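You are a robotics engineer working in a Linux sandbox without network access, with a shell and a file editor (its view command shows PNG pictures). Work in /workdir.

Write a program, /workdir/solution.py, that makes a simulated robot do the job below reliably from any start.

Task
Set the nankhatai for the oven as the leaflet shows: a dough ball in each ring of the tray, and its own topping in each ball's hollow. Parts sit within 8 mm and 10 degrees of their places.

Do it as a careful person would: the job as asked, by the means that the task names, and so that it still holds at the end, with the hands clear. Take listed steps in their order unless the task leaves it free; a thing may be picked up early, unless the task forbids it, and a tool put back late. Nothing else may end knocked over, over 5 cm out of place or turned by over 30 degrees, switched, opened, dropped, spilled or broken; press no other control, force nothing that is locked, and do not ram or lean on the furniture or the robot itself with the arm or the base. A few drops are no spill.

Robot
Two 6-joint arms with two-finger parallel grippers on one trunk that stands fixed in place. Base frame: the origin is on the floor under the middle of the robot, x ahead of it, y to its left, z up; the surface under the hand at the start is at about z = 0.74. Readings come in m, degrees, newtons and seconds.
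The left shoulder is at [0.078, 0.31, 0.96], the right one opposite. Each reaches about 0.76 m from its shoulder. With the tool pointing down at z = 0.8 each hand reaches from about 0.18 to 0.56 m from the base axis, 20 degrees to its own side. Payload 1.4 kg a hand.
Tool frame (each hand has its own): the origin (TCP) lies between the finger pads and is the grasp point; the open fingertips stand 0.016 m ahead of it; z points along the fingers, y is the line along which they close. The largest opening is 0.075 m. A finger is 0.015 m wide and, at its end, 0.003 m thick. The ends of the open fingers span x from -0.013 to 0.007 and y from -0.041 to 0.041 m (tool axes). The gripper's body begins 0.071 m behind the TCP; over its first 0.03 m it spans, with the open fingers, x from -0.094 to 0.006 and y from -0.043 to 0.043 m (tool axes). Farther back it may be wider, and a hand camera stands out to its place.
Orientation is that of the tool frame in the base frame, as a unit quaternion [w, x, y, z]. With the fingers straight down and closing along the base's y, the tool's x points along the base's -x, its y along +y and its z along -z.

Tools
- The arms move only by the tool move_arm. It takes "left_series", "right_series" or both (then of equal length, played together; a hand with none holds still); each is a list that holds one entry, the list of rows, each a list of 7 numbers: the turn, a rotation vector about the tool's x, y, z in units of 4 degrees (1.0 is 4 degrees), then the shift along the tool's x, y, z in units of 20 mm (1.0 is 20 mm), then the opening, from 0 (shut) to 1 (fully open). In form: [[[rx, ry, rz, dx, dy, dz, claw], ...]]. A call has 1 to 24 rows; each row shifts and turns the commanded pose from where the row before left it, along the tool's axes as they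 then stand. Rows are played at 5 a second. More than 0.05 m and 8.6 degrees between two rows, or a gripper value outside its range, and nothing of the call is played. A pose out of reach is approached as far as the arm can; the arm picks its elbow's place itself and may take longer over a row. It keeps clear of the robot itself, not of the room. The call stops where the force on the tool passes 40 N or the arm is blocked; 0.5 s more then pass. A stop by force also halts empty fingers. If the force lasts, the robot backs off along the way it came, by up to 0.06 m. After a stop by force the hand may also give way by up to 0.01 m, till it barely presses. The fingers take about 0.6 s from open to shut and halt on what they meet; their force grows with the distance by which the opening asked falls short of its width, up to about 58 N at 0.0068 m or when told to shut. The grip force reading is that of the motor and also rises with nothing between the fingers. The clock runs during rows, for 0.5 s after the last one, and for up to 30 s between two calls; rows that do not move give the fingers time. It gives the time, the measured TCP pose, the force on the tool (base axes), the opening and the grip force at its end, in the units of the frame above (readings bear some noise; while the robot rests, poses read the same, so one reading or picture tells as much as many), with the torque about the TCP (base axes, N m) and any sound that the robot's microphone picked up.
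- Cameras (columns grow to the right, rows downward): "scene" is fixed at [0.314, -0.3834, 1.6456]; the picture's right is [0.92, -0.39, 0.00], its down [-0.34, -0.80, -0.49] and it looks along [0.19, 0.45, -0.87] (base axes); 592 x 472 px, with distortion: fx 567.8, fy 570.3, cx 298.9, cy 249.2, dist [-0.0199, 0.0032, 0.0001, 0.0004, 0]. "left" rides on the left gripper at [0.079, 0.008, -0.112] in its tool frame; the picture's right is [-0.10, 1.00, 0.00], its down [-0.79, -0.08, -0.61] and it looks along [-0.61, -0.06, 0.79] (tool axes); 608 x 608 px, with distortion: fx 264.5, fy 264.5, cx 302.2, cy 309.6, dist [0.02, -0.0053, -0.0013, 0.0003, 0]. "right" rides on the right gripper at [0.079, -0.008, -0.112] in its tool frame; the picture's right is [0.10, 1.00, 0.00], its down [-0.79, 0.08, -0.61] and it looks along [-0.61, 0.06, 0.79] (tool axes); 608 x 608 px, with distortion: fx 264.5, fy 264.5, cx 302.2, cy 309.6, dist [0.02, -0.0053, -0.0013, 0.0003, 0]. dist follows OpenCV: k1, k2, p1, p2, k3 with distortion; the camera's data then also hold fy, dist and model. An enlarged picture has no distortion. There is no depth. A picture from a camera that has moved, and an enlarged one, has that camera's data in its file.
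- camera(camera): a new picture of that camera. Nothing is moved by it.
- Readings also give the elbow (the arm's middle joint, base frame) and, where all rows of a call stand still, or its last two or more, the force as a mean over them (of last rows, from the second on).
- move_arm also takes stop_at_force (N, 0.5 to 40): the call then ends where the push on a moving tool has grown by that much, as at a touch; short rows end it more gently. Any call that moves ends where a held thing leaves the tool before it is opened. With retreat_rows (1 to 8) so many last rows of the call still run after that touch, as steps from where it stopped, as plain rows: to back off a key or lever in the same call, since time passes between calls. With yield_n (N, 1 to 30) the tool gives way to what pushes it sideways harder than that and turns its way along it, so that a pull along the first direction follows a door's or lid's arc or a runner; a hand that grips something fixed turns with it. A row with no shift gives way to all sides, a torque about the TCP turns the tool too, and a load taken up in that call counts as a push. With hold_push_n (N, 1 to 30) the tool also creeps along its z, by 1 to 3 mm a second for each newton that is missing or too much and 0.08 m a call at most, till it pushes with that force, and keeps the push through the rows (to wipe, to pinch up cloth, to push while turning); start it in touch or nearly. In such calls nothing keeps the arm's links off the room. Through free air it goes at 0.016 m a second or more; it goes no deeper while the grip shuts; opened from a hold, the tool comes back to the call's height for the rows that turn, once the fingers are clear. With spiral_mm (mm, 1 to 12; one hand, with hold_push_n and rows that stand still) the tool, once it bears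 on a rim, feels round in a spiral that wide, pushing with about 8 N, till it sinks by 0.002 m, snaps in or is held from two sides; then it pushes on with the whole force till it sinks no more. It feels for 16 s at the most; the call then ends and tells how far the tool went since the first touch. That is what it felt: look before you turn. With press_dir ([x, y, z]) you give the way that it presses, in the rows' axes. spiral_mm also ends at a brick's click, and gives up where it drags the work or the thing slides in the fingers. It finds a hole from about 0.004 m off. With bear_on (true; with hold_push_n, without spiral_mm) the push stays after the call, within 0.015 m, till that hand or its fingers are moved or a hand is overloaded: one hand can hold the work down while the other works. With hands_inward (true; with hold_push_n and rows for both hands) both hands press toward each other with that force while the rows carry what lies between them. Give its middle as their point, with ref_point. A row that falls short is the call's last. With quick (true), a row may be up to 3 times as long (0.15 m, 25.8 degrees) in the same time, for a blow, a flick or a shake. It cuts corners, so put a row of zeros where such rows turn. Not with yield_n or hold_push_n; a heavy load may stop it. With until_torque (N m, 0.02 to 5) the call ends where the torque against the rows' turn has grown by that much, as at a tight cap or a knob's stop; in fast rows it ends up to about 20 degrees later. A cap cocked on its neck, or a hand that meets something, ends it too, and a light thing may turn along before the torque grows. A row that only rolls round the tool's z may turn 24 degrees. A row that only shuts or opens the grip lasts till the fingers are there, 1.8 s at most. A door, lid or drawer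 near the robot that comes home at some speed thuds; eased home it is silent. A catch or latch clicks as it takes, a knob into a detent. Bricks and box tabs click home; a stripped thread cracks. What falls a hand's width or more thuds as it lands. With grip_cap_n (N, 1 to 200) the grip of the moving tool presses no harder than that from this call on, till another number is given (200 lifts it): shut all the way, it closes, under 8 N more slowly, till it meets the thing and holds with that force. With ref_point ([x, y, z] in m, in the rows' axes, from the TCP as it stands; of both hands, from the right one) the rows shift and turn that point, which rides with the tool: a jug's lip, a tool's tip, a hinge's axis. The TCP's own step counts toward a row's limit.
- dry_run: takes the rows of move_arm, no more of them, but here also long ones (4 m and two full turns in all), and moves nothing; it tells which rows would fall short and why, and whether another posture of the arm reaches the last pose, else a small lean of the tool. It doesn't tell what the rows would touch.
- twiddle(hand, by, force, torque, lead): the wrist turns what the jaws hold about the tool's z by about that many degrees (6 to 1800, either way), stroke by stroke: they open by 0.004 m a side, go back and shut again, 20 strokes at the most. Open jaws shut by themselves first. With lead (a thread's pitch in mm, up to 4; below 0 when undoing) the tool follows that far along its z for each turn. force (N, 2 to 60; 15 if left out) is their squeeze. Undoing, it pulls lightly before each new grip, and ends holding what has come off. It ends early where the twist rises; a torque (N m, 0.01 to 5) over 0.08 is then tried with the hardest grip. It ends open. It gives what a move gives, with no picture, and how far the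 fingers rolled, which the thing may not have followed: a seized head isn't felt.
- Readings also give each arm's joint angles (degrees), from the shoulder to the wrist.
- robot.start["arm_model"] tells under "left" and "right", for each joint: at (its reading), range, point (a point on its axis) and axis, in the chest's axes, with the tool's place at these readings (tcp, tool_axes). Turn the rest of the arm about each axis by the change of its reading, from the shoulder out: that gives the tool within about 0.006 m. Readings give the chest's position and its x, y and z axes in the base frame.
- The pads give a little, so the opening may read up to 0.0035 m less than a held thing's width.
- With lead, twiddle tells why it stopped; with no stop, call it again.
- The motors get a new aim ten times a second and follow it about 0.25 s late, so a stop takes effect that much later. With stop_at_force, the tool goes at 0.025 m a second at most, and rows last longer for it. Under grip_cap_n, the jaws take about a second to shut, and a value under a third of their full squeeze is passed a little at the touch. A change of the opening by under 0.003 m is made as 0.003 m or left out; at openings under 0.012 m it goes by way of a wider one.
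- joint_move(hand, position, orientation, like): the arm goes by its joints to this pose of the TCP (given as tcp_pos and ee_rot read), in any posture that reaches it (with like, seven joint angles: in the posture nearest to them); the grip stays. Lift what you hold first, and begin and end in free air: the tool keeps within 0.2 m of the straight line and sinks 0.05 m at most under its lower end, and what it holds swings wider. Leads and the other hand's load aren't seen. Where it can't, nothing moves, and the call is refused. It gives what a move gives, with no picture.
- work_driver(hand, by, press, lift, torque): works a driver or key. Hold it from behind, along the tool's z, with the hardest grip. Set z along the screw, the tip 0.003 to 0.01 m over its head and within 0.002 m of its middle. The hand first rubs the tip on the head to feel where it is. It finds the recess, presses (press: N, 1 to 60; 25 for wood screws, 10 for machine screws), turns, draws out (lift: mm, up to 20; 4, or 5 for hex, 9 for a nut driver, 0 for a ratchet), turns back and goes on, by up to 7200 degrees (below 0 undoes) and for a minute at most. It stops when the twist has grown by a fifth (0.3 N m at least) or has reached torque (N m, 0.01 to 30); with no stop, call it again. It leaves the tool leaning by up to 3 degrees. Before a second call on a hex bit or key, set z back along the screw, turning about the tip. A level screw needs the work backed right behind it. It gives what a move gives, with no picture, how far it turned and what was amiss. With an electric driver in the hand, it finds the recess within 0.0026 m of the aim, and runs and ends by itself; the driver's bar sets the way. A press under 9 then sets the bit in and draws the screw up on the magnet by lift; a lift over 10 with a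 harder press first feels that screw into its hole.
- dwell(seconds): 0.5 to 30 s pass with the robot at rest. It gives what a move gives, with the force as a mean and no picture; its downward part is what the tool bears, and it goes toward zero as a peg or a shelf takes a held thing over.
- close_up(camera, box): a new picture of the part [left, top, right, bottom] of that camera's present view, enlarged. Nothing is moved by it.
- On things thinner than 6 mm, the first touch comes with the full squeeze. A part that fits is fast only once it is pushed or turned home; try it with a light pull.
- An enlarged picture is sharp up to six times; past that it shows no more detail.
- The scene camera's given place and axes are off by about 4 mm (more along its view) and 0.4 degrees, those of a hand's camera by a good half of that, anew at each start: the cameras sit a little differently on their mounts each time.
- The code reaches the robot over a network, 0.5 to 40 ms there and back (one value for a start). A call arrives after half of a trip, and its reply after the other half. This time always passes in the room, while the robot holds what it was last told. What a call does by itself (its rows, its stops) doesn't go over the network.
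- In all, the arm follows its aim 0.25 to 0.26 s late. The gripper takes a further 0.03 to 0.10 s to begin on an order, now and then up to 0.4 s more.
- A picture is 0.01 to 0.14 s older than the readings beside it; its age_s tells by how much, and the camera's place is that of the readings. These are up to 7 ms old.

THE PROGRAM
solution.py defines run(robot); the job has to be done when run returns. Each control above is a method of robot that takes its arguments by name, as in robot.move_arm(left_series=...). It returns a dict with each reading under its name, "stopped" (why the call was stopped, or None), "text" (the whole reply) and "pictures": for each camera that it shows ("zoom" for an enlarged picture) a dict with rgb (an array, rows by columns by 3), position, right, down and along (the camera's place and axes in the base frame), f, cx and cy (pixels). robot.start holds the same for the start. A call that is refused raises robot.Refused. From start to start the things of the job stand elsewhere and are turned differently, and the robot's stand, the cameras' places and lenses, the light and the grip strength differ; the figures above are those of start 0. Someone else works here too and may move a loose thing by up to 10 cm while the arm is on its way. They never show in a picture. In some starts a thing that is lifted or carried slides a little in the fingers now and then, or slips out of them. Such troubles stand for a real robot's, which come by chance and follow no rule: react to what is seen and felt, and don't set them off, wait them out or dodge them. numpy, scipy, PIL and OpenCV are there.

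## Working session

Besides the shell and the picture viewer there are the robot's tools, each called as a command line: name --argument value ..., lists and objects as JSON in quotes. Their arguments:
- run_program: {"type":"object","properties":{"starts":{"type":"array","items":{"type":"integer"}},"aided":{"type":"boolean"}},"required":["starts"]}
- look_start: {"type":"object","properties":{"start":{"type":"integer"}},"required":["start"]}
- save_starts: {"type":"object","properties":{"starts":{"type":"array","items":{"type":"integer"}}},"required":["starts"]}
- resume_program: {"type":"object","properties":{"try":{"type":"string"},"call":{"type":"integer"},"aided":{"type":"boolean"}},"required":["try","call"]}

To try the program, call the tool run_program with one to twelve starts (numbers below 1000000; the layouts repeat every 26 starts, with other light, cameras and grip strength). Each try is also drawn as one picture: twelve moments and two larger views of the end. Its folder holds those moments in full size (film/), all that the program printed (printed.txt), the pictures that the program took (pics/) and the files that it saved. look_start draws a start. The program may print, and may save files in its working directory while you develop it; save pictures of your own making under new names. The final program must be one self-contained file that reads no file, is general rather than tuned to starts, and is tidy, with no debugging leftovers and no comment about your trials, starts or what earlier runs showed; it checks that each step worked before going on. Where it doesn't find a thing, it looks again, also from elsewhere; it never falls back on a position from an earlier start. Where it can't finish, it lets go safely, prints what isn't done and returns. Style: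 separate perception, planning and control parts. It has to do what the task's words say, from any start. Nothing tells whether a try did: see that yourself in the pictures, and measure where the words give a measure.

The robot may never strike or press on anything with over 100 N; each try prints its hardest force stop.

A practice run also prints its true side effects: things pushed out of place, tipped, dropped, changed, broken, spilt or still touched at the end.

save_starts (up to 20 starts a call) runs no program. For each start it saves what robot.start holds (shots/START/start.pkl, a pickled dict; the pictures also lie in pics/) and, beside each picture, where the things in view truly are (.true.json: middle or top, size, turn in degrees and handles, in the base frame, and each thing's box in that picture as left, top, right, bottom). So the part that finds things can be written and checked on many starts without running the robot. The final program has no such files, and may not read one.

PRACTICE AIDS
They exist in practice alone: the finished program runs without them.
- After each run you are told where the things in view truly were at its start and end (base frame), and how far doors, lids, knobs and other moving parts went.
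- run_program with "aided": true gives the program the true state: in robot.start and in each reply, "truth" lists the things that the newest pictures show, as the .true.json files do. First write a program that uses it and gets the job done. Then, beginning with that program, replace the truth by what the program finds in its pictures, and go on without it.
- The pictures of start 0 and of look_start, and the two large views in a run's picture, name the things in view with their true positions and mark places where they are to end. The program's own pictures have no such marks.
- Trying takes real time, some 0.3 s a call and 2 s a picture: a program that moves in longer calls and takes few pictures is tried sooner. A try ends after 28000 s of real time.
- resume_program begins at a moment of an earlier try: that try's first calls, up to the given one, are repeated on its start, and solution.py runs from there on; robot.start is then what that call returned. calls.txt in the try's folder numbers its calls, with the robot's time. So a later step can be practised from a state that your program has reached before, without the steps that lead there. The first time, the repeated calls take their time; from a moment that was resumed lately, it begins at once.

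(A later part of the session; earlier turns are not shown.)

```bash
cd /workdir; cat src/h_job.py
```

```text
# ======================================================================================
# The job
# ======================================================================================

RESTS = {"left": frame(hand_rotation(35 * DEG, 0), [0.25, 0.45, 0.88]),
         "right": frame(hand_rotation(-5 * DEG, 0), [0.28, -0.32, 0.88])}
SURVEY_LINES = np.array([0.37, 0.21, 0.0, -0.2, -0.34, -0.48])      # to the left of the tray's middle
CALIBRATION_VIEWS = 10
MOST_TRIES = 24         # moves of one part before the next step is begun without it
MOST_TIME = 7200        # seconds after which no further move is begun
SHORT_MOVE = 0.1        # over which a part is carried low, without a look from above
LEAST_GRIP = 0.5        # newtons that tell that the fingers bear on a topping
CLEAR_LEAD = 10         # of a fit that leaves no doubt about how a part lies
# What a part's pose in the fingers may be off by, along and about the tool's axes.
JUST_TAKEN = (MM * np.array([0.3, 1.5, 0.3]), DEG * np.array([2, 1, 2]))
UNCHANGED = (0.2 * MM, 0.3 * DEG)
SLID = (MM * np.array([4, 0.3, 4]), DEG * np.array([1, 20, 1]))


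class Unfinished(Exception):
    """The job cannot go on."""


class TrayMoved(Exception):
    """The tray is no longer where it was measured."""


class Scout:
    """Moves the cameras about to find out where things are. One arm is out at a time; the other rests."""

    def __init__(self, robot):
        self.robot = robot
        self.rng = np.random.default_rng(0)
        self.arms = {side: Arm(robot, side) for side in RESTS}
        self.out = set(RESTS)
        self.unknown_terrain = Terrain(CLUTTER_Z + 5 * MM)
        self.world = None

    def terrain(self):
        return self.world.terrain() if self.world else self.unknown_terrain

    def park(self, keep=None):
        for side in sorted(self.out - {keep}):
            if self.arms[side].travel(RESTS[side], self.terrain(), OPEN):
                self.out.discard(side)

    def arm(self, side):
        self.park(keep=side)
        self.out.add(side)
        return self.arms[side]

    def arm_near(self, point):
        ways = {side: length(point - arm.model.foot) - 0.08 * (side in self.out) for side, arm in self.arms.items()}
        return self.arm(min(ways, key=ways.get))

    def look_over(self, arm, centre, radius, terrain):
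        """Takes the camera to where it looks down on a patch of the table, if there is such a place."""
        loaded = len(arm.load) > 0
        opening = arm.opening if loaded else OPEN
        pose = plan_overview(arm.model, arm.joints, centre, radius, terrain, self.rng, opening, arm.load)
        if pose is not None:
            arm.travel(pose, terrain, None if loaded else OPEN)

    def locate_tray(self):
        """The tray's pose, from the scene camera or from a hand; the hands see it better once they are calibrated."""
        for side in ("left", "right", "left", "right", None) if self.world else (None, None, "left", "right"):
            if side:
                middle = self.world.tray[:3, 3] if self.world else np.array([0.52, 0.13, LINER_Z])
                self.look_over(self.arm(side), middle, 0.22, self.unknown_terrain)
                picture = self.arms[side].picture()
            else:
                self.park()
                picture = Picture(self.robot.camera(camera="scene")["pictures"]["scene"])
            tray = find_tray(picture)
            if tray is not None:
                return tray
        raise Unfinished("the tray was not found")

    def calibrate(self, arm, tray):
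        """Measures an arm's errors and its camera's colour cast on the rings of the tray. Whether that worked."""
        model = arm.model = ArmModel(arm.side)
        tints = []
        for _ in range(2 * CALIBRATION_VIEWS):
            pose = plan_calibration_view(model, arm.joints, tray, self.unknown_terrain, self.rng)
            if pose is None:
                continue
            arm.travel(pose, self.unknown_terrain, OPEN)
            picture = arm.picture()
            sighting = sight_camera(picture, tray)
            if sighting:
                model.learn(arm.joints, arm.play, *sighting)
                picture.pose, centres = sighting[0], apply(tray, RINGS)
                seen = in_sight(model.mount, apply(inverse(arm.pose), centres))
                tints += list(tint(picture.sample(centres[None])[0, seen]))
            if len(model.sightings) == CALIBRATION_VIEWS:
                arm.cast = np.median(tints, 0)
                break
        sound = len(model.sightings) == CALIBRATION_VIEWS and model.is_sound()
        if not sound:
            arm.model = ArmModel(arm.side)
        return sound

    def prepare(self):
        """Calibrates both arms on a tray that stays where it is meanwhile, and surveys the table."""
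        tray = self.locate_tray()
        for _ in range(5):
            sound = all(self.calibrate(self.arm(side), tray) for side in self.arms)
            before, tray = tray, self.locate_tray()
            if sound and is_same_tray(tray, before):
                return self.survey(before)
        raise Unfinished("the arms could not be calibrated on the tray")

    def survey(self, tray, wide=False):
        """Looks over the tray and the boards beside it, or over all the table in reach, and maps what is there."""
        across = np.arange(0.66, -0.45, -0.13) if wide else np.maximum(tray[1, 3] + SURVEY_LINES, -0.42)
        ahead = np.array([0.3, 0.45, 0.6]) + self.rng.uniform(-0.03, 0.03) if wide else np.array([0.4, 0.61])
        views = []
        for number, y in enumerate(across):
            for x in ahead[::(-1) ** number]:
                centre = np.array([x, y, BOARD_Z])
                arm = self.arm_near(centre)
                self.look_over(arm, centre, 0.12, self.unknown_terrain)
                views.append(arm.view())
        world = self.world or World()
        world.arrange(tray, *map_table(views, tray))
        world.mirages.clear()
        world.observe(*views)
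        self.world = world

    def glance(self, arm):
        """Takes in what a camera sees from where it is."""
        view = arm.view()
        if has_moved(view.picture, self.world.tray):
            raise TrayMoved
        self.world.observe(view)

    def follow_tray(self):
        """Measures the tray anew. If it has moved, so may everything on it and next to it."""
        tray = self.locate_tray()
        if not is_same_tray(tray, self.world.tray):
            self.world.parts.clear()
            self.survey(tray)

    def look_closely(self, arm, part, earlier=()):
        """Takes the camera to where it sees a part well, from another side than the earlier ones. Whether it did."""
        pose = plan_close_look(arm.model, arm.joints, part, earlier, self.world, self.rng)
        return pose is not None and arm.travel(pose, self.terrain(), OPEN)

    def outline(self, arm, part, centre):
        """What can be trusted of the outline of a part that is expected at this place, or None."""
        outline = arm.outline(part.kind, centre)
        return outline and self.world.trim(outline, part)

    def inspect(self, part):
        """Measures a part from close by and from several sides. One that is not there is forgotten."""
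        arm, outlines, ways, fit = self.arm_near(part.centre), [], [], None
        part.exact = False
        for _ in range(5):
            if not self.look_closely(arm, part, ways):
                continue
            ways.append(unit(arm.camera_pose[:3, 3] - part.centre))
            outline = self.outline(arm, part, part.centre)
            if len(ways) == 1 or outline is None:
                self.glance(arm)
                if part not in self.world.parts:
                    return
            if outline is None:
                if len(ways) > 1 and not outlines:
                    break
                continue
            outlines.append(outline)
            if len(outlines) > 1:
                trial = fit_part(part.shape, outlines[-3:], part.pose)
                if trial.matches and self.world.is_possible(part, trial.pose):
                    fit, eye = trial, outline.eye
                    if fit.lead > CLEAR_LEAD:
                        break
        if fit:
            self.world.record(part, fit.pose, eye)
        else:
            self.world.parts.remove(part)
            self.world.mirages.append(part)

    def remeasure(self, arm, part):
        """Where a measured part shows from the camera's present place; None if it is not as it was."""
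        outline = self.outline(arm, part, part.centre)
        pose = outline and refit_part(part.shape, outline, part.pose, pose_doubt(1.5 * MM, 1.5 * DEG))
        if pose is None or lies_differently(part.shape, pose, part.pose) > 6 * DEG:
            return None
        return frame(part.pose[:3, :3], pose[:3, 3]) if length(pose[:3, 3] - part.centre) < 3.5 * MM else None

    def review(self):
        """Looks once more at every part on the tray, and measures anew whatever has changed."""
        for ring in range(len(RINGS)):
            centre = apply(self.world.tray, RINGS[ring])
            parts = [part for part in self.world.parts if length((part.centre - centre)[:2]) < RING_RADIUS]
            if parts:
                arm = self.arm_near(centre)
                self.look_closely(arm, max(parts, key=lambda part: part.centre[2]))
                self.glance(arm)
                for part in [part for part in parts if not part.exact or self.remeasure(arm, part) is None]:
                    if part in self.world.parts:
                        self.inspect(part)


class Transfer:
    """Carries out one move of a part, and checks each stage of it."""

    def __init__(self, scout, part, move):
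        self.scout, self.world, self.part, self.move = scout, scout.world, part, move
        self.arm = scout.arm(move.side)
        self.source = None      # while the fingers are shut on the part: the tool's pose at which it was taken

    def run(self):
        """Whether the part was taken and set down. In any case the hand ends empty and clear of the table."""
        try:
            return self.take() and self.deliver()
        finally:
            self.back_out()

    def take(self):
        """Shuts the fingers on the part, if that is still as it was measured."""
        arm, part, grasp, terrain = self.arm, self.part, self.move.grasp, self.world.terrain()
        hover = hover_over(part.pose @ grasp.holds, terrain, hand_points(grasp.openings))
        seen = self.scout.remeasure(arm, part) if arm.travel(hover, terrain, grasp.openings) else None
        part.exact = False
        bound = (1.5 if part.shape is BALL else 0.8) * MM
        if seen is None or not arm.settle(seen @ grasp.holds, max(bound, MM), bound, 1.2 * MM):
            return False
        part.pinches = (*part.pinches[-2:], (grasp.widths, arm.pose[2, 0]))
        if not self.pinch():
            return False
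        self.source = arm.pose
        self.world.parts.remove(part)
        line = self.source[:3, 1]
        self.hold(shifted(seen, line * (line @ (self.source[:3, 3] - seen[:3, 3]))))
        self.measure_hold(JUST_TAKEN)
        return True

    def pinch(self):
        """Shuts the fingers just so far that they bear on the part, and no harder than is safe. Whether they do."""
        arm, part, grasp = self.arm, self.part, self.move.grasp
        opening = grasp.widths - part.shape.squeeze * (1 - 0.4 * grasp.holds[2, 1] ** 2)        # flat faces give less
        if part.shape is BALL:      # dough is too soft for the force to tell anything
            arm.set_opening(opening - MM * (part.failures > 1))
            return True
        for tighter in MM * np.arange(1 + (part.failures > 0) if part.shape is CHERRY else 3):
            arm.set_opening(opening - tighter)
            force = arm.grip_force
            if LEAST_GRIP < force < part.shape.most_grip:
                return True
            arm.set_opening(grasp.openings)
            if force > LEAST_GRIP:
                break
        return False

    def hold(self, pose):
        self.move = replace(self.move, grasp=replace(self.move.grasp, holds=inverse(pose) @ self.arm.pose))
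        self.arm.load = apply(inverse(self.move.grasp.holds), self.part.shape.dots)

    def held_pose(self):
        return self.arm.pose @ inverse(self.move.grasp.holds)

    def measure_hold(self, spreads=UNCHANGED):
        """Whether the part is in the fingers. Measures how it sits there: nearly as expected, or else slid."""
        arm, part, expected = self.arm, self.part, self.held_pose()
        outline = self.scout.outline(arm, part, expected[:3, 3])
        if outline and part.shape is not CHERRY:    # between the fingers its rim is too faint to be measured
            blurred = self.world.blends_in(part.kind, expected[:3, 3], outline.eye)
            for trial in [spreads] if blurred else [spreads, SLID]:
                pose = refit_part(part.shape, outline, expected, pose_doubt(*trial, arm.pose[:3, :3]))
                if pose is not None:
                    self.hold(pose)
                    return True
        return arm.grip_force > 1.5 or bool(outline and outline.offset(expected[:3, 3]) < part.shape.radius / 2 + MM)

    def deliver(self):
        """Carries the part to its setting, sees that both are as expected, and lets go."""
        arm, world = self.arm, self.world
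        for _ in range(4):
            arm.rise(world.terrain())
            if length(self.move.release[:3, 3] - arm.pose[:3, 3]) > SHORT_MOVE:
                self.scout.look_over(arm, self.move.setting[:3, 3], 0.06, world.terrain())
                if not self.check():
                    return False
            terrain = world.terrain()
            arm.travel(hover_over(self.move.release, terrain, hand_points(arm.opening, arm.load)), terrain)
            if not self.check():
                return False
            off = difference(arm.pose, self.move.release)
            if length(off[:2]) < 15 * MM and length(off[3:]) < 15 * DEG and self.set_down():
                return True
        return False

    def check(self):
        """Looks at the table and the fingers and adapts the move to both. Whether it can go on."""
        self.scout.glance(self.arm)
        move = self.measure_hold() and adapt_move(self.arm.model, self.world, self.part, self.move, self.scout.rng)
        self.move = move or self.move
        return bool(move)

    def set_down(self):
        """Lowers the part the last of the way and lets go, if it gets to its setting."""
        sideways = 3 * MM if self.move.ring is None else 1.5 * MM if self.part.shape is BALL else MM
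        arrived = self.arm.settle(self.move.release, sideways, 1.2 * MM, DROP)
        if arrived:
            self.let_go(self.held_pose())
        return arrived

    def let_go(self, pose):
        """Opens the fingers; the part is expected at this pose."""
        self.part.pose = pose
        self.world.parts.append(self.part)
        self.source, self.arm.load = None, NO_LOAD
        self.arm.set_opening(max(self.arm.opening, self.move.grasp.widths) + 2 * RELEASE_GAP)

    def back_out(self):
        """Puts a part that is still held back where it was, and lifts the open hand."""
        arm, terrain = self.arm, self.world.terrain()
        if self.source is not None:
            arm.rise(terrain)
            held = self.measure_hold()
            arm.travel(hover_over(self.source, terrain, hand_points(arm.opening, arm.load)), terrain)
            if held and self.measure_hold():
                arm.settle(shifted(self.source, DROP * UP), 1.5 * MM, 1.2 * MM, DROP)
            self.let_go(self.part.pose)
        arm.rise(self.world.terrain())


class Twist(Transfer):
    """Turns and shifts a ball just clear of the liner, so that the topping on it stays put."""

    def deliver(self):
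        arm_error = self.held_pose()[:3, 3] - self.part.centre      # much the same at both ends of so short a move
        self.move.release = shifted(self.move.setting @ self.move.grasp.holds, arm_error + DROP * UP)
        return any(self.set_down() for _ in range(3))


class Job:
    def __init__(self, robot):
        self.scout = Scout(robot)

    @property
    def world(self):
        return self.scout.world

    def run(self):
        """Goes through the leaflet's steps and looks at the result; again if something is then missing."""
        self.scout.prepare()
        for _ in range(3):
            for _ in range(12):
                try:
                    for kind in ROWS:
                        self.fill_row(kind)
                    self.scout.review()
                    break
                except TrayMoved:
                    self.scout.follow_tray()
            if not self.missing():
                return

    def missing(self):
        """How many parts of each kind are not in their places."""
        parts = self.world.parts if self.world else []
        placed = Counter(part.kind for part in parts if self.world.ring_of(part) is not None)
        return Counter(dict.fromkeys(ROWS, 3)) - placed

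    def fill_row(self, kind):
        """Does one step of the leaflet."""
        world, searches = self.world, 0
        for part in world.parts:
            if part.kind == kind:
                part.tries = 0
        for _ in range(6 * MOST_TRIES):
            if max(arm.clock for arm in self.scout.arms.values()) > MOST_TIME:
                raise Unfinished("the job takes too long")
            places = world.open_places(kind)
            loose = [part for part in world.parts
                     if part.kind == kind and part.tries < MOST_TRIES and world.ring_of(part) is None]
            if not places or (not loose and searches == 2):
                return
            if not loose:
                self.scout.survey(world.tray, wide=searches > 0)
                searches += 1
                continue
            part = min(loose, key=lambda part: (part.tries // 5, not part.exact, -min(part.score, 0.9), part.centre[0]))
            if part.exact:
                self.advance(part, places)
            else:
                self.scout.inspect(part)

    def advance(self, part, places):
        """Takes a part one move nearer to one of these places, or clears the way for that."""
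        world, part.tries = self.world, part.tries + 1
        ball = world.carrier(part)
        if part.tries % 2 and world.is_off_centre(ball or part) and self.twist(ball or part, 0.0):
            return None
        world.forget_riders(part)
        blockers = {ring: world.crowding(part, place[:3, 3]) for ring, place in places.items()}
        free = {ring: place for ring, place in places.items() if not blockers[ring]}
        if not free:
            return self.clear_away(blockers[min(blockers)][0])
        move = self.plan(plan_move, part, free)
        if ball and not part.shape.is_round and (move is None or move.ring is None or move.grasp.risks > 0.6):
            angle = wanted_twist(world.tray, ball, part)
            if angle and self.twist(ball, angle):
                return None
        move, neighbours = self.or_freeing(move, part), world.crowding(part, part.centre, 40 * MM)
        if move is None and neighbours and part.tries % 3 != 1:
            return self.clear_away(neighbours[part.tries // 3 % len(neighbours)])
        self.transfer(part, move)
        ball = world.ball_beside(part) if part.failures % 4 == 3 else None
        if ball:    # the topping is cleared away before the ball can go back
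            self.clear_away(ball)
            self.fill_row(ball.kind)

    def or_freeing(self, move, part):
        """A planned move, or one that only frees the part if its grasp is doubtful and that one's is better."""
        doubt = move.grasp.risks + 0.3 * part.failures if move else np.inf
        freeing = self.plan(plan_freeing, part) if doubt > 0.9 else None
        return freeing if freeing and freeing.grasp.risks + STEP_RISK < doubt else move

    def plan(self, planner, *arguments):
        return planner([arm.model for arm in self.scout.arms.values()], self.world, *arguments, self.scout.rng)

    def transfer(self, part, move):
        """Makes a move, if there is one, and looks where the part then is."""
        part.failures = 0 if move and Transfer(self.scout, part, move).run() else part.failures + 1
        if not (move and part.failures):
            part.pinches = ()
        if part.failures in (2, 5):     # a board may have been pushed
            self.scout.survey(self.world.tray)
        if part in self.world.parts:
            self.scout.inspect(part)

    def twist(self, ball, angle):
        """Centres a ball in its ring and turns it with its topping, if an arm can. Whether that was tried."""
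        move, riders = self.plan(plan_twist, ball, angle), self.world.riders(ball)
        if move is None:
            return False
        for rider in riders:
            rider.exact = False
        Twist(self.scout, ball, move).run()
        for part in (ball, *riders):
            if part in self.world.parts:
                self.scout.inspect(part)
        return True

    def clear_away(self, part):
        """Sets a part that is in the way down on a free spot, once it has been seen from close by."""
        if part.exact:
            self.world.forget_riders(part)
            self.transfer(part, self.or_freeing(self.plan(plan_move, part, {}), part))
        else:
            self.scout.inspect(part)


def run(robot):
    job = Job(robot)
    try:
        job.run()
    except (Unfinished, robot.Refused) as reason:
        print(f"stopped early: {reason}")
    job.scout.park()
    missing = ", ".join(f"{count} {kind}" for kind, count in job.missing().items())
    print(f"not in place: {missing}" if missing else "all parts are in place")
```

```bash
cd /workdir; cat src/e_world.py
```

```text
# ---- What is known of the table -----------------------------------------------------

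class Terrain:
    """How high things stand over each place of the table."""

    def __init__(self, heights):
        self.heights = np.full(TABLE.shape, heights, np.float32)
        self._widened = {}

    def add(self, points):
        """Raises the terrain to a dense cloud of points."""
        np.maximum.at(self.heights, TABLE.cells(points), points[..., 2].astype(np.float32))
        self._widened = {}

    def height(self, points, margin=0.0):
        """The greatest height within `margin` of each point."""
        if margin not in self._widened:
            self._widened[margin] = cv2.dilate(self.heights, disc(margin / TABLE.cell))
        return self._widened[margin][TABLE.cells(points)]

    def clearance(self, poses, points, margin=0.0):
        """How far each pose may sink before one of its points comes within `margin` of something."""
        placed = apply(poses, points)
        return (placed[..., 2] - self.height(placed, margin)).min(-1)

    def is_visible(self, part, eyes):
        """Whether nothing stands between a part and each of the eyes."""
        distances = part.shape.radius + MM * np.arange(5, 80, 3)
        rays = part.centre + unit(eyes - part.centre)[..., None, :] * distances[:, None]
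        return (rays[..., 2] - self.height(rays, 6 * MM) > 3 * MM).all(-1)

    def meet(self, eye, point, above):
        """Where the ray from an eye through a point comes down to this height over the terrain."""
        ray = at_height(eye, point, np.arange(CLUTTER_Z, TABLE_Z, -0.5 * MM)[:, None])
        return ray[np.argmax(ray[:, 2] - self.height(ray) <= above)]


@dataclass(eq=False)
class Part:
    kind: str
    pose: np.ndarray
    score: float = 1.0      # how clearly it showed
    exact: bool = False     # measured from close by; else only its place is known, to some millimetres
    tries: int = 0          # how often it has been the one to move
    failures: int = 0       # how often in a row its move has failed
    pinches: tuple = ()     # width and lean of the fingers in the latest of those moves

    @property
    def shape(self):
        return SHAPES[self.kind]

    @property
    def centre(self):
        return self.pose[:3, 3]

    def surface(self):
        if self.exact:
            return apply(self.pose, self.shape.skin)
        bounds = np.array([self.shape.radius, self.shape.radius, 0.6 * self.shape.height]) + 2 * MM
        return self.centre + BALL.skin * bounds / BALL.skin.max(0)


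class World:
    """The tray, the boards and the parts, as last seen."""

    def __init__(self):
        self.tray = self.boards = self.clutter = self.ground = None
        self.parts = []
        self.mirages = []       # what looked like a part from afar, but not from close by

    def arrange(self, tray, boards, clutter):
        self.tray, self.boards, self.clutter = tray, boards, clutter
        points, heights = TABLE.points(TABLE_Z), np.where(clutter, CLUTTER_Z, TABLE_Z)
        plates = [(*board, BOARD_Z) for board in boards] + [(tray, TRAY_SIZE, RIM_Z), (tray, FLOOR_SIZE, LINER_Z)]
        for pose, size, z in plates:
            heights[inside_plate(pose, size, points) > 0] = z
        self.ground = Terrain(heights)
        self.parts = [part for part in self.parts if part.exact or not clutter[TABLE.cells(part.centre)]]

    def terrain(self, *without):
        doubtful = [mirage for mirage in self.mirages if mirage.shape is BALL]
        return self._terrain(part for part in self.parts + doubtful if part not in without)

    def support(self, shape):
        """What a part of this shape may rest on."""
        return self.ground if shape is BALL else self._terrain(part for part in self.parts if part.shape is BALL)

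    def _terrain(self, parts):
        terrain = Terrain(self.ground.heights)
        for part in parts:
            terrain.add(part.surface())
        return terrain

    def observe(self, *views):
        """Forgets the parts that are gone from their places and takes in those that are new."""
        for view in views:
            for parts in (self.parts, self.mirages):
                parts[:] = [part for part in parts if not (
                    view.lacks(part.kind, part.pose) and self.terrain(part).is_visible(part, view.eye))]
        seen = [(*candidate, view.eye) for view in views for candidate in spot_parts(view, self.tray)]
        for score, kind, point, eye in sorted(seen, key=lambda each: (SHAPES[each[1]] is not BALL, -each[0])):
            known = self.parts + [mirage for mirage in self.mirages if mirage.kind == kind]
            if not (self.clutter[TABLE.cells(point)] or any(self._explains(part, kind, eye, point) for part in known)):
                centre = self.support(SHAPES[kind]).meet(eye, point, SHAPES[kind].height / 2)
                self.parts.append(Part(kind, frame(position=centre), score))

    @staticmethod
    def _explains(part, kind, eye, point):
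        """Whether what looked like a part of this kind along a ray is only this part, or its edge."""
        off = length(np.cross(part.centre - eye, unit(point - eye)))
        if part.shape is BALL and SHAPES[kind] is not BALL:
            return off < BALL.radius + 2 * MM and (kind in same_colour(part.kind) or off > 11 * MM)
        return off < part.shape.radius + 2 * MM and (part.shape is BALL or SHAPES[kind] is not BALL)

    def trim(self, outline, part):
        """A part's outline without what is hidden or merges with the shadow under it; None if little is left."""
        measured = [other for other in self.parts if other.exact and other is not part]
        terrain = self._terrain(measured + self.riders(part))
        centre = outline.plane[:3, 3]
        beside = apply(outline.plane, np.pad(outline.points + 1.5 * MM * outline.normals, ((0, 0), (0, 1))))
        rays = beside[:, None] + unit(outline.eye - beside)[:, None] * MM * np.arange(0, 40, 2)[:, None]
        foot = centre[2] - part.shape.height / 2
        keep = (terrain.height(rays) < np.maximum(rays[..., 2], foot + 3 * MM)).all(1)
        if foot < terrain.height(centre) + 6 * MM:
            keep &= outline.normals @ outline.plane[2, :2] > -0.55
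        return replace(outline, points=outline.points[keep], normals=outline.normals[keep]) if keep.sum() > 25 else None

    def is_possible(self, part, pose):
        """Whether a part at this pose would neither be sunk in the ground nor hang far above everything known."""
        dots = apply(pose, part.shape.dots)
        sunk = min(self.ground.height(dots).min(), LINER_Z) - dots[:, 2].min()
        return sunk < 5 * MM and self.terrain(part).clearance(pose, part.shape.dots, 5 * MM) < 12 * MM

    def blends_in(self, kind, centre, eye):
        """Whether a part at this place shows from an eye in front of another of its colour."""
        def cone(shape, point):
            return unit(point - eye), shape.radius / length(point - eye)

        way, spread = cone(SHAPES[kind], centre)
        others = (cone(part.shape, part.centre) for part in self.parts if part.kind in same_colour(kind))
        return any(length(way - other_way) < spread + other_spread for other_way, other_spread in others)

    def record(self, part, pose, eye):
        """Takes in a part's measured pose, moved along the ray from an eye until it rests; level if it lies flat."""
        support, ray = self.support(part.shape), unit(pose[:3, 3] - eye)
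        level = frame(turn(2, bearing(pose[:3, 0])), pose[:3, 3])
        for choice in [level, pose] if tilt(pose) < 12 * DEG else [pose]:
            gap = support.clearance(choice, part.shape.dots)
            if abs(gap) < (1.5 if choice is level else 2.5) * MM:
                pose = shifted(choice, gap * ray / max(-ray[2], 0.5) * [1, 1, 0] - gap * UP)
                break
        part.pose, part.exact = pose, True
        self.parts = [other for other in self.parts
                      if other is not part and length(other.centre - part.centre) > 7 * MM] + [part]

    def ball_in(self, ring):
        """The measured ball that lies in a ring of the tray, or None."""
        centre = apply(self.tray, RINGS[ring])
        return next((part for part in self.parts
                     if part.shape is BALL and part.exact and length((part.centre - centre)[:2]) < 12 * MM), None)

    def places(self, kind):
        """The final poses of the parts of a kind, by ring; toppings have none until their balls are there."""
        shape, places = SHAPES[kind], {}
        for ring in 3 * ROWS[kind] + np.arange(3):
            ball = self.ball_in(ring)
            if shape is BALL or (ball and ROWS[ball.kind] == ROWS[kind]):
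                floor = apply(self.tray, RINGS[ring]) if shape is BALL else apply(ball.pose, HOLLOW_FLOOR)
                places[ring] = frame(self.tray[:3, :3], floor + shape.height / 2 * UP)
        return places

    def ring_of(self, part):
        """The ring in which a part sits as it should, well within the limits, or None."""
        most_shift = (0.55 if part.shape is BALL and not self.riders(part) else 0.8) * MOST_SHIFT
        for ring, place in self.places(part.kind).items():
            shifts = length(part.centre - place[:3, 3]), length((part.centre - apply(self.tray, RINGS[ring]))[:2])
            turned = lies_differently(part.shape, part.pose, place)
            if part.exact and max(shifts) < most_shift and turned < 0.8 * MOST_TURN:
                return ring
        return None

    def open_places(self, kind):
        taken = {self.ring_of(part) for part in self.parts if part.kind == kind}
        return {ring: place for ring, place in self.places(kind).items() if ring not in taken}

    def balls_in_rings(self):
        return filter(None, map(self.ball_in, range(len(RINGS))))

    def carrier(self, part):
        """The ball in a ring of the tray on which a topping lies, or None."""
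        return next((ball for ball in self.balls_in_rings() if part in self.riders(ball)), None)

    def is_off_centre(self, ball):
        """Whether a ball with a topping on it lies level in a ring of its row, but not in the middle."""
        offs = [length(ball.centre - place[:3, 3]) for place in self.places(ball.kind).values()]
        return bool(self.riders(ball)) and tilt(ball.pose) < 3 * DEG and 3.5 * MM < min(offs) < 12 * MM

    def ball_beside(self, part):
        """The ball in a ring of the tray against which a fallen topping lies, or None."""
        if part.shape is BALL or self.carrier(part):
            return None
        return next((ball for ball in self.balls_in_rings() if part in self.crowding(ball, ball.centre)), None)

    def riders(self, ball):
        """The toppings that lie on a ball."""
        return [part for part in self.parts if ball.shape is BALL and part.shape is not BALL
                and length((ball.centre - part.centre)[:2]) < 15 * MM and part.centre[2] > ball.centre[2]]

    def forget_riders(self, part):
        """They go along when it is moved, and are found again afterwards."""
        for rider in self.riders(part):
            self.parts.remove(rider)

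    def crowding(self, part, point, gap=4 * MM):
        """The loose parts that would be within a gap of this one if it lay at a point, nearest first."""
        lowest = point[2] - part.shape.height / 2 - 4 * MM
        gaps = {other: length((other.centre - point)[:2]) - other.shape.radius - part.shape.radius
                for other in self.parts if other is not part and other.centre[2] > lowest}
        return [other for other in sorted(gaps, key=gaps.get) if gaps[other] < gap and self.ring_of(other) is None]

    def is_open(self, points, *without):
        """For places on the table or a board: whether the ground is level and bare all round them."""
        floor, spokes = self.ground.height(points), heading(np.arange(20) * np.pi / 10)
        around = points[:, None] + np.vstack([radius * spokes for radius in (0, 0.018, 0.034)])
        return ((self.terrain(*without).height(around, 12 * MM).max(1) < floor + MM)
                & (self.ground.height(around).min(1) > floor - MM)
                & (inside_plate(self.tray, TRAY_SIZE, points) < 0) & (floor < RIM_Z))

    def free_spots(self, *without):
        """Points in easy reach round which there is room to set a part down."""
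        spots = np.column_stack(combinations(np.arange(0.3, 0.55, 0.03), np.arange(-0.33, 0.55, 0.03), [0.0]))
        spots[:, 2] = self.ground.height(spots)
        return spots[self.is_open(spots, *without)]
```

```bash
cd /workdir; cat src/f_plan2.py
```

```text
# ---- Taking a part and setting it down ----------------------------------------------
# Choices are compared by their risk: a sum of penalties for everything that leaves little room for error.

TIP_CLEARANCE, DROP = 1.2 * MM, 0.8 * MM        # how far fingers and a part that is let go stay over what is below
GRAZE = 0.7 * MM            # the fingers' clearance when they take a nut, which is low, off hard ground
RELEASE_GAP = 3.5 * MM      # by how much each finger opens to let go
PITCHES = (-46 * DEG, 51 * DEG)
# Between which points of the tool's frame a part's middle may lie: as a rule, and where room is short.
PAD_MIDDLE, PAD_WHOLE = MM * np.array([[[-4, 0, 9], [3, 0, 12]], [[-8, 0, 8], [6.5, 0, 14]]])
MOST_TWIST = 60 * DEG
STEP_RISK = 0.25            # of every further move
MOST_RISK = 2.0             # of a grasp


@dataclass
class Grasps:
    """Ways to pinch one part; indexing gives some of them, or one."""

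    holds: np.ndarray       # the tool's pose in the part's frame
    widths: np.ndarray
    openings: np.ndarray    # with which the fingers come down
    risks: np.ndarray

    def __getitem__(self, index):
        return Grasps(self.holds[index], self.widths[index], self.openings[index], self.risks[index])

    def __len__(self):
        return len(self.risks)


@dataclass
class Move:
    """One arm takes a part with a grasp and lets it go over a setting, the pose in which it meets its support."""

    side: str
    grasp: Grasps
    setting: np.ndarray
    release: np.ndarray     # the tool's pose
    risk: float
    ring: int = None        # if the setting is the part's final place


def pad_depth(points):
    """How far points of the tool's frame lie inside the outline of the fingers."""
    hull = cv2.convexHull((FINGER_OUTLINE / MM).astype(np.float32))[:, 0] * MM
    inward = unit(np.roll(hull, -1, 0) - hull)[:, ::-1] * [-1, 1]
    return (points[..., [0, 2]] @ inward.T - (hull * inward).sum(1)).min(-1)


def closing_room(tools, widths, gaps, terrain):
    """How far the fingers may sink and still close freely; a ledge that they could catch on counts as higher."""
    sweep = [apply(tools, finger_points(widths + share * gaps)) for share in (2, 1, 0)]
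    floors = np.array([terrain.height(points, MM) for points in sweep])
    floors += np.clip(floors - floors[0], 0, TIP_CLEARANCE)
    return (np.array(sweep)[..., 2] - floors).min((0, 2))


def reach_risk(model, poses):
    """Infinite out of reach; high where the stretched arm lands less surely, or the camera gets a flat view."""
    margin, elbow = model.reach_margin(poses), model.backward(poses)[..., 2]
    risk = (0.4 * np.exp((LEAST_ELBOW - elbow) / (12 * DEG)) + 0.1 * np.exp(-abs(margin) / (3 * DEG))
            + np.where(poses[..., 2, 0] < 0, 0.2, 0.1) * poses[..., 2, 0] ** 2)
    return np.where(margin > 0, risk, np.inf)


def room_risk(poses, fingers, terrain):
    """Infinite where the hand would touch something, and high where it comes close."""
    body, crowding = terrain.clearance(poses, HAND_BODY, 12 * MM), -terrain.clearance(poses, fingers, 4 * MM)
    risk = 0.2 * np.exp(-np.maximum(body, 0) / (4 * MM)) + 0.15 * np.clip(crowding / (5 * MM), 0, 1)
    return np.where((body > 2 * MM) & in_workspace(poses), risk, np.inf)


def propose_grasps(shape, pose, others, rng, count=8000, grip_axes=None, pad=PAD_MIDDLE):
    """Ways to pinch a part that lies at a pose on the terrain `others`, whichever arm may reach them."""
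    axes, slacks, axis_risks = map(np.array, zip(*(grip_axes or shape.grip_axes)))
    choice, off = rng.integers(len(axes), size=count), rng.normal(0, 0.5, (count, 3)) * rng.random((count, 1)) ** 2
    lines = (pose[:3, :3] @ spin(off * slacks[choice, None]) @ axes[choice, :, None])[..., 0]
    lines = lines * rng.choice([-1, 1], (count, 1))
    choice, off, lines = (each[abs(lines[:, 2]) < 0.75] for each in (choice, off, lines))
    count = len(choice)
    rotations = hand_rotation(bearing(lines) - np.pi / 2, rng.uniform(*PITCHES, count), np.arcsin(lines[:, 2]))

    reach = np.stack([-axes, axes], 1) @ shape.corners.T
    touch = np.exp((reach - reach.max(-1, keepdims=True)) / (0.2 * MM))
    contacts = touch @ shape.corners / touch.sum(-1, keepdims=True)
    skews = length(np.cross(unit(contacts[:, 1] - contacts[:, 0]), axes))[choice]
    contacts, widths = apply(pose, contacts)[choice], reach.max(-1).sum(1)[choice]
    gaps = rng.choice([3, 4.5, 6, 6, 9], count) * MM
    pads = rng.uniform(*pad, (count, 3))
    tools = frame(rotations, contacts.mean(1) - (rotations @ pads[..., None])[..., 0])

    whole, fingers = Terrain(others.heights), finger_points(widths + 2 * gaps)
    whole.add(apply(pose, shape.skin))
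    room = np.minimum(whole.clearance(tools, fingers, 1.5 * MM), closing_room(tools, widths, gaps, others))
    clearance = TIP_CLEARANCE if shape.is_round or pose[2, 3] > LINER_Z + 0.8 * BALL.height else GRAZE
    tools = shifted(tools, np.maximum(clearance - room, 0)[:, None] * UP)
    shallow = np.exp(-np.maximum(pad_depth(apply(inverse(tools), contacts)).min(1), -5 * MM) / (1.5 * MM))
    pointed = 0 if shape.is_round else axes[choice, 0] ** 2     # a nut's ends slip off the pads' edges most easily
    risks = (axis_risks[choice] + 2 * skews ** 2 + 0.3 * length(off) ** 2 + 0.5 * lines[:, 2] ** 2
             + 0.4 * np.exp(-gaps / (3 * MM)) + (0.5 + pointed) * shallow + room_risk(tools, fingers, others))
    return Grasps(inverse(pose) @ tools, widths, widths + 2 * gaps, risks)[risks < MOST_RISK]


def fresh_grasps(part, terrain, rng, *options):
    """Ways to pinch a part; those like one that has lately failed on it count as riskier."""
    grasps = propose_grasps(part.shape, part.pose, terrain, rng, *options)
    leans = (part.pose @ grasps.holds)[:, 2, 0]
    for width, lean in part.pinches:
        grasps.risks += 0.3 * np.exp(-((grasps.widths - width) / (2 * MM)) ** 2 - ((leans - lean) / 0.4) ** 2)
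    return grasps


def within_reach(model, grasps, pose, most=900):
    """Those grasps that an arm reaches when the part lies at this pose."""
    risks = grasps.risks + reach_risk(model, pose @ grasps.holds)
    return replace(grasps, risks=risks)[np.nonzero(risks < MOST_RISK)[0][:most]]


def rate_releases(model, shape, terrain, grasps, settings, extra, most=4000):
    """For pairs of grasp and setting: the tool's poses for letting go, and the risks of taking and letting go."""
    tools = settings @ grasps.holds
    risks = grasps.risks + extra + reach_risk(model, tools) + 0.3 * tools[:, 2, 1] ** 2
    risks[tools[:, 2, 2] > -np.cos(55 * DEG)] = np.inf
    order = np.argsort(risks)
    risks[order[most:]] = np.inf
    best = order[:most][np.isfinite(risks[order[:most]])]
    fingers = finger_points(grasps.widths[best], grasps.widths[best] + 2 * RELEASE_GAP)
    lift = np.maximum(TIP_CLEARANCE - terrain.clearance(tools[best], fingers, MM),
                      DROP - terrain.clearance(settings[best], shape.dots))
    tools[best] = shifted(tools[best], lift[:, None] * UP)
    risks[best] += np.where(lift < 7.5 * MM, 0.2 * (lift / (4 * MM)) ** 2, np.inf)
    risks[best] += room_risk(tools[best], fingers, terrain)
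    return tools, risks


def best_move(model, shape, terrain, grasps, settings, extra):
    """The least risky of some pairs of grasp and setting, or None."""
    tools, risks = rate_releases(model, shape, terrain, grasps, settings, extra)
    if not np.isfinite(risks).any():
        return None
    best = risks.argmin()
    return Move(model.side, grasps[best], settings[best], tools[best], risks[best])


def least_risky(moves):
    return min((move for move in moves if move), key=lambda move: move.risk, default=None)


def variants(setting, spins, leans, rng):
    """A setting under several turns about the vertical and with slight leans, and what those leans add to the risk."""
    lean = rng.normal(0, 4 * DEG, (leans, len(spins), 3)) * [1, 1, 0] * (np.arange(leans) > 0)[:, None, None]
    rotations = (spin(lean) @ turn(2, spins) @ setting[:3, :3]).reshape(-1, 3, 3)
    return frame(rotations, setting[:3, 3]), 0.1 * (length(lean).ravel() / (5 * DEG)) ** 2


def place_variants(shape, place, rng):
    return variants(place, *((np.arange(24) * np.pi / 12, 2) if shape.is_round else (np.zeros(1), 12)), rng)


def pairs(grasps, settings, extra):
    """Every grasp with every setting."""
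    first, second = combinations(np.arange(len(grasps)), np.arange(len(settings)))
    return grasps[first], settings[second], extra[second]


def best_move_of_any(models, part, terrain, grasps, settings, extra):
    """The least risky move of a part by any arm, with any of some grasps, to any of some settings. Or None."""
    choices = [(model, pairs(within_reach(model, grasps, part.pose), settings, extra)) for model in models]
    return least_risky(best_move(model, part.shape, terrain, *choice) for model, choice in choices)


def plan_placing(model, shape, grasps, places, terrain, rng):
    """The best move straight to one of the final places, or None."""
    if shape is PISTACHIO:      # let go from between its ends, it falls far enough to roll over in the hollow
        grasps = replace(grasps, risks=grasps.risks + 1.5 * grasps.holds[:, 0, 1] ** 2)
    moves = []
    for ring, place in places.items():
        move = best_move(model, shape, terrain, *pairs(grasps, *place_variants(shape, place, rng)))
        if move:
            move.ring = ring
            moves.append(move)
    return least_risky(moves)


def onward_risks(models, shape, settings, places, terrain, rng):
    """For upright settings on open ground: the least risk with which some arm takes the part on to a final place."""
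    risks = np.full(len(settings), 3.0)
    flat = Terrain(TABLE_Z)
    upright = frame(position=[0.4, 0.0, TABLE_Z + shape.height / 2])
    grasps = propose_grasps(shape, upright, flat, rng, 2000)
    for model in models:
        best = np.full(len(grasps), np.inf)
        for place in places.values():
            finals = (place[None], np.zeros(1)) if shape.is_round else place_variants(shape, place, rng)
            rated = rate_releases(model, shape, terrain, *pairs(grasps, *finals))[1]
            best = np.minimum(best, rated.reshape(len(grasps), -1).min(1))
        chosen = np.argsort(best + 0.2 * rng.random(len(best)))[:120]
        risks = np.minimum(risks, (best[chosen] + reach_risk(model, settings[:, None] @ grasps.holds[chosen])).min(1))
    return risks


def plan_relay(model, shape, grasps, settings, onward, terrain, rng):
    """The best move to one of some upright settings, each with the risk of going on from there; or None."""
    chosen = grasps[np.argsort(grasps.risks + 0.3 * rng.random(len(grasps)))[:250]]
    return best_move(model, shape, terrain, *pairs(chosen, settings, onward + STEP_RISK))


@cache
def resting_tilts(shape):
    """Directions in a part's frame, and the tilt at which it is likely to rest when let go with each pointing up."""
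    count = 2500
    ups = turn(2, 2.39996 * np.arange(count)) @ turn(1, np.arccos(np.linspace(1, -1, count))) @ UP
    nearest = cKDTree(ups).query(ups, 19)[1]
    heights = -(ups @ (shape.corners - shape.centre_of_mass).T).min(1)
    lower = nearest[np.arange(count), heights[nearest[:, :7]].argmin(1)]
    for _ in range(6):
        lower = lower[lower]
    return ups, np.arccos(ups[lower, 2])[nearest].mean(1)


def plan_righting(model, shape, grasps, spots, terrain, rng, count=30000):
    """The move to a free spot after which a part lies as nearly upright as one grasp allows, or None."""
    if not len(grasps) or not len(spots):
        return None
    held, spots = grasps[rng.integers(len(grasps), size=count)], spots[rng.integers(len(spots), size=count)]
    yaws = rng.uniform(-np.pi, np.pi, count)
    hands = hand_rotation(yaws, rng.uniform(*PITCHES, count), rng.normal(0, 10 * DEG, count))
    rotations = hands @ inverse(held.holds)[:, :3, :3]
    settings = frame(rotations, spots - (rotations[:, 2] @ shape.corners.T).min(1)[:, None] * UP)
    ups, tilts = resting_tilts(shape)
    left = 0.8 * tilts[cKDTree(ups).query(rotations[:, 2])[1]] + 0.2 * tilt(settings)
    # A part that is not upright yet should lie where the hand can take it again at either end of its swing.
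    swings = hand_rotation(yaws[:, None], np.array(PITCHES) * 0.9)
    stuck = (model.reach_margin(frame(swings, spots[:, None] - swings @ FINGERTIP)) < 0).any(1) & (left > 25 * DEG)
    return best_move(model, shape, terrain, held, settings, left / (30 * DEG) + 0.4 * stuck + 2 * STEP_RISK + 1)


def plan_move(models, world, part, places, rng):
    """The next move for a part: to one of its places, or else to a spot from which it gets there better. Or None."""
    shape, terrain, spots = part.shape, world.terrain(part), world.free_spots(part)
    proposed = fresh_grasps(part, terrain, rng)
    options = [(model, within_reach(model, proposed, part.pose)) for model in models]
    options = [(model, grasps) for model, grasps in options if len(grasps)]
    move = least_risky(plan_placing(model, shape, grasps, places, terrain, rng) for model, grasps in options)
    if not len(spots) or (move and move.risk < 2.5 * STEP_RISK):
        return move
    near = spots[np.argsort(length(spots - part.centre) + 0.3 * rng.random(len(spots)))[:14]]
    settings = frame(turn(2, np.arange(24)[:, None] * np.pi / 12), near + shape.height / 2 * UP).reshape(-1, 4, 4)
    onward = onward_risks(models, shape, settings, places, terrain, rng) if places else np.zeros(len(settings))
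    relays = [plan_relay(model, shape, grasps, settings, onward, terrain, rng) for model, grasps in options]
    move = least_risky([move] + relays)
    if move and tilt(part.pose) < 15 * DEG:
        return move
    return least_risky([move] + [plan_righting(model, shape, grasps, spots, terrain, rng) for model, grasps in options])


def plan_freeing(models, world, part, rng):
    """A short move that takes a hemmed-in part to open ground as it lies, pinched along any level line. Or None."""
    shape, terrain, spots = part.shape, world.terrain(part), world.free_spots(part)
    if not len(spots) or world.is_open(part.centre[None], part)[0]:
        return None
    lines = heading(np.linspace(0, np.pi, 36, endpoint=False)) @ part.pose[:3, :3]
    axes = [(line, 0.0, max(risk * (axis @ line) ** 8 for axis, _, risk in shape.grip_axes)) for line in lines]
    proposed = fresh_grasps(part, terrain, rng, 20000, axes, PAD_WHOLE)
    near = spots[np.argsort(length(spots - part.centre))[:6]] - (shape.corners @ part.pose[2, :3]).min() * UP
    settings = frame(turn(2, DEG * np.array([[-25], [0], [25]])) @ part.pose[:3, :3], near).reshape(-1, 4, 4)
    extra = 2 * length(settings[:, :3, 3] - part.centre)
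    return best_move_of_any(models, part, terrain, proposed, settings, extra)


def plan_twist(models, world, ball, angle, rng):
    """The move that centres a ball in its ring and turns it by as much of an angle as an arm can. Or None."""
    terrain, shares = world.terrain(ball, *world.riders(ball)), np.array([1, 0.75, 0.5, 0.3])
    proposed = propose_grasps(BALL, ball.pose, terrain, rng)
    middle = min(apply(world.tray, RINGS + BALL.height / 2 * UP), key=lambda point: length(point - ball.centre))
    settings = frame(turn(2, np.clip(angle, -MOST_TWIST, MOST_TWIST) * shares) @ ball.pose[:3, :3], middle)
    return best_move_of_any(models, ball, terrain, proposed, settings, 1 - shares)


def wanted_twist(tray, ball, nut):
    """The turn of its ball that sets a nut right, or else lays it across the row, where the hand takes it best."""
    off = bearing(tray[:3, 0]) - bearing(nut.pose[:3, 0])
    seated = tilt(nut.pose) < 6 * DEG and length((nut.centre - ball.centre)[:2]) < 5 * MM
    if seated and ROWS[ball.kind] == ROWS[nut.kind]:
        return wrap(off)
    across = wrap(off + np.pi / 2, np.pi)
    return across if abs(across) > 20 * DEG else 0.0


def adapt_move(model, world, part, move, rng):
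    """A move adapted to the latest grasp and table; to a free spot if its aim no longer works. Or None."""
    shape, terrain, held = part.shape, world.terrain(), move.grasp[None]
    if move.ring is None:
        aim, spins = move.setting, DEG * np.arange(-6, 7, 3)
    else:
        aim, spins = world.open_places(part.kind).get(move.ring), np.zeros(1)
        if aim is not None and shape.is_round:
            aim, spins = frame(turn(2, bearing(move.setting[:3, 0])), aim[:3, 3]), DEG * np.arange(-180, 180, 5)
    if aim is not None:
        settings, extra = variants(aim, spins, 30, rng)
        adapted = best_move(model, shape, terrain, *pairs(held, settings, extra + 0.2 * np.tile(abs(spins), 30)))
        if adapted:
            return replace(adapted, ring=move.ring)
    return plan_righting(model, shape, held, world.free_spots(), terrain, rng)


def hover_over(pose, terrain, points):
    """The pose raised so far that the hand can travel from or to it."""
    return shifted(pose, max(TRAVEL_CLEARANCE - terrain.clearance(pose, points, 15 * MM), 8 * MM) * UP)
```

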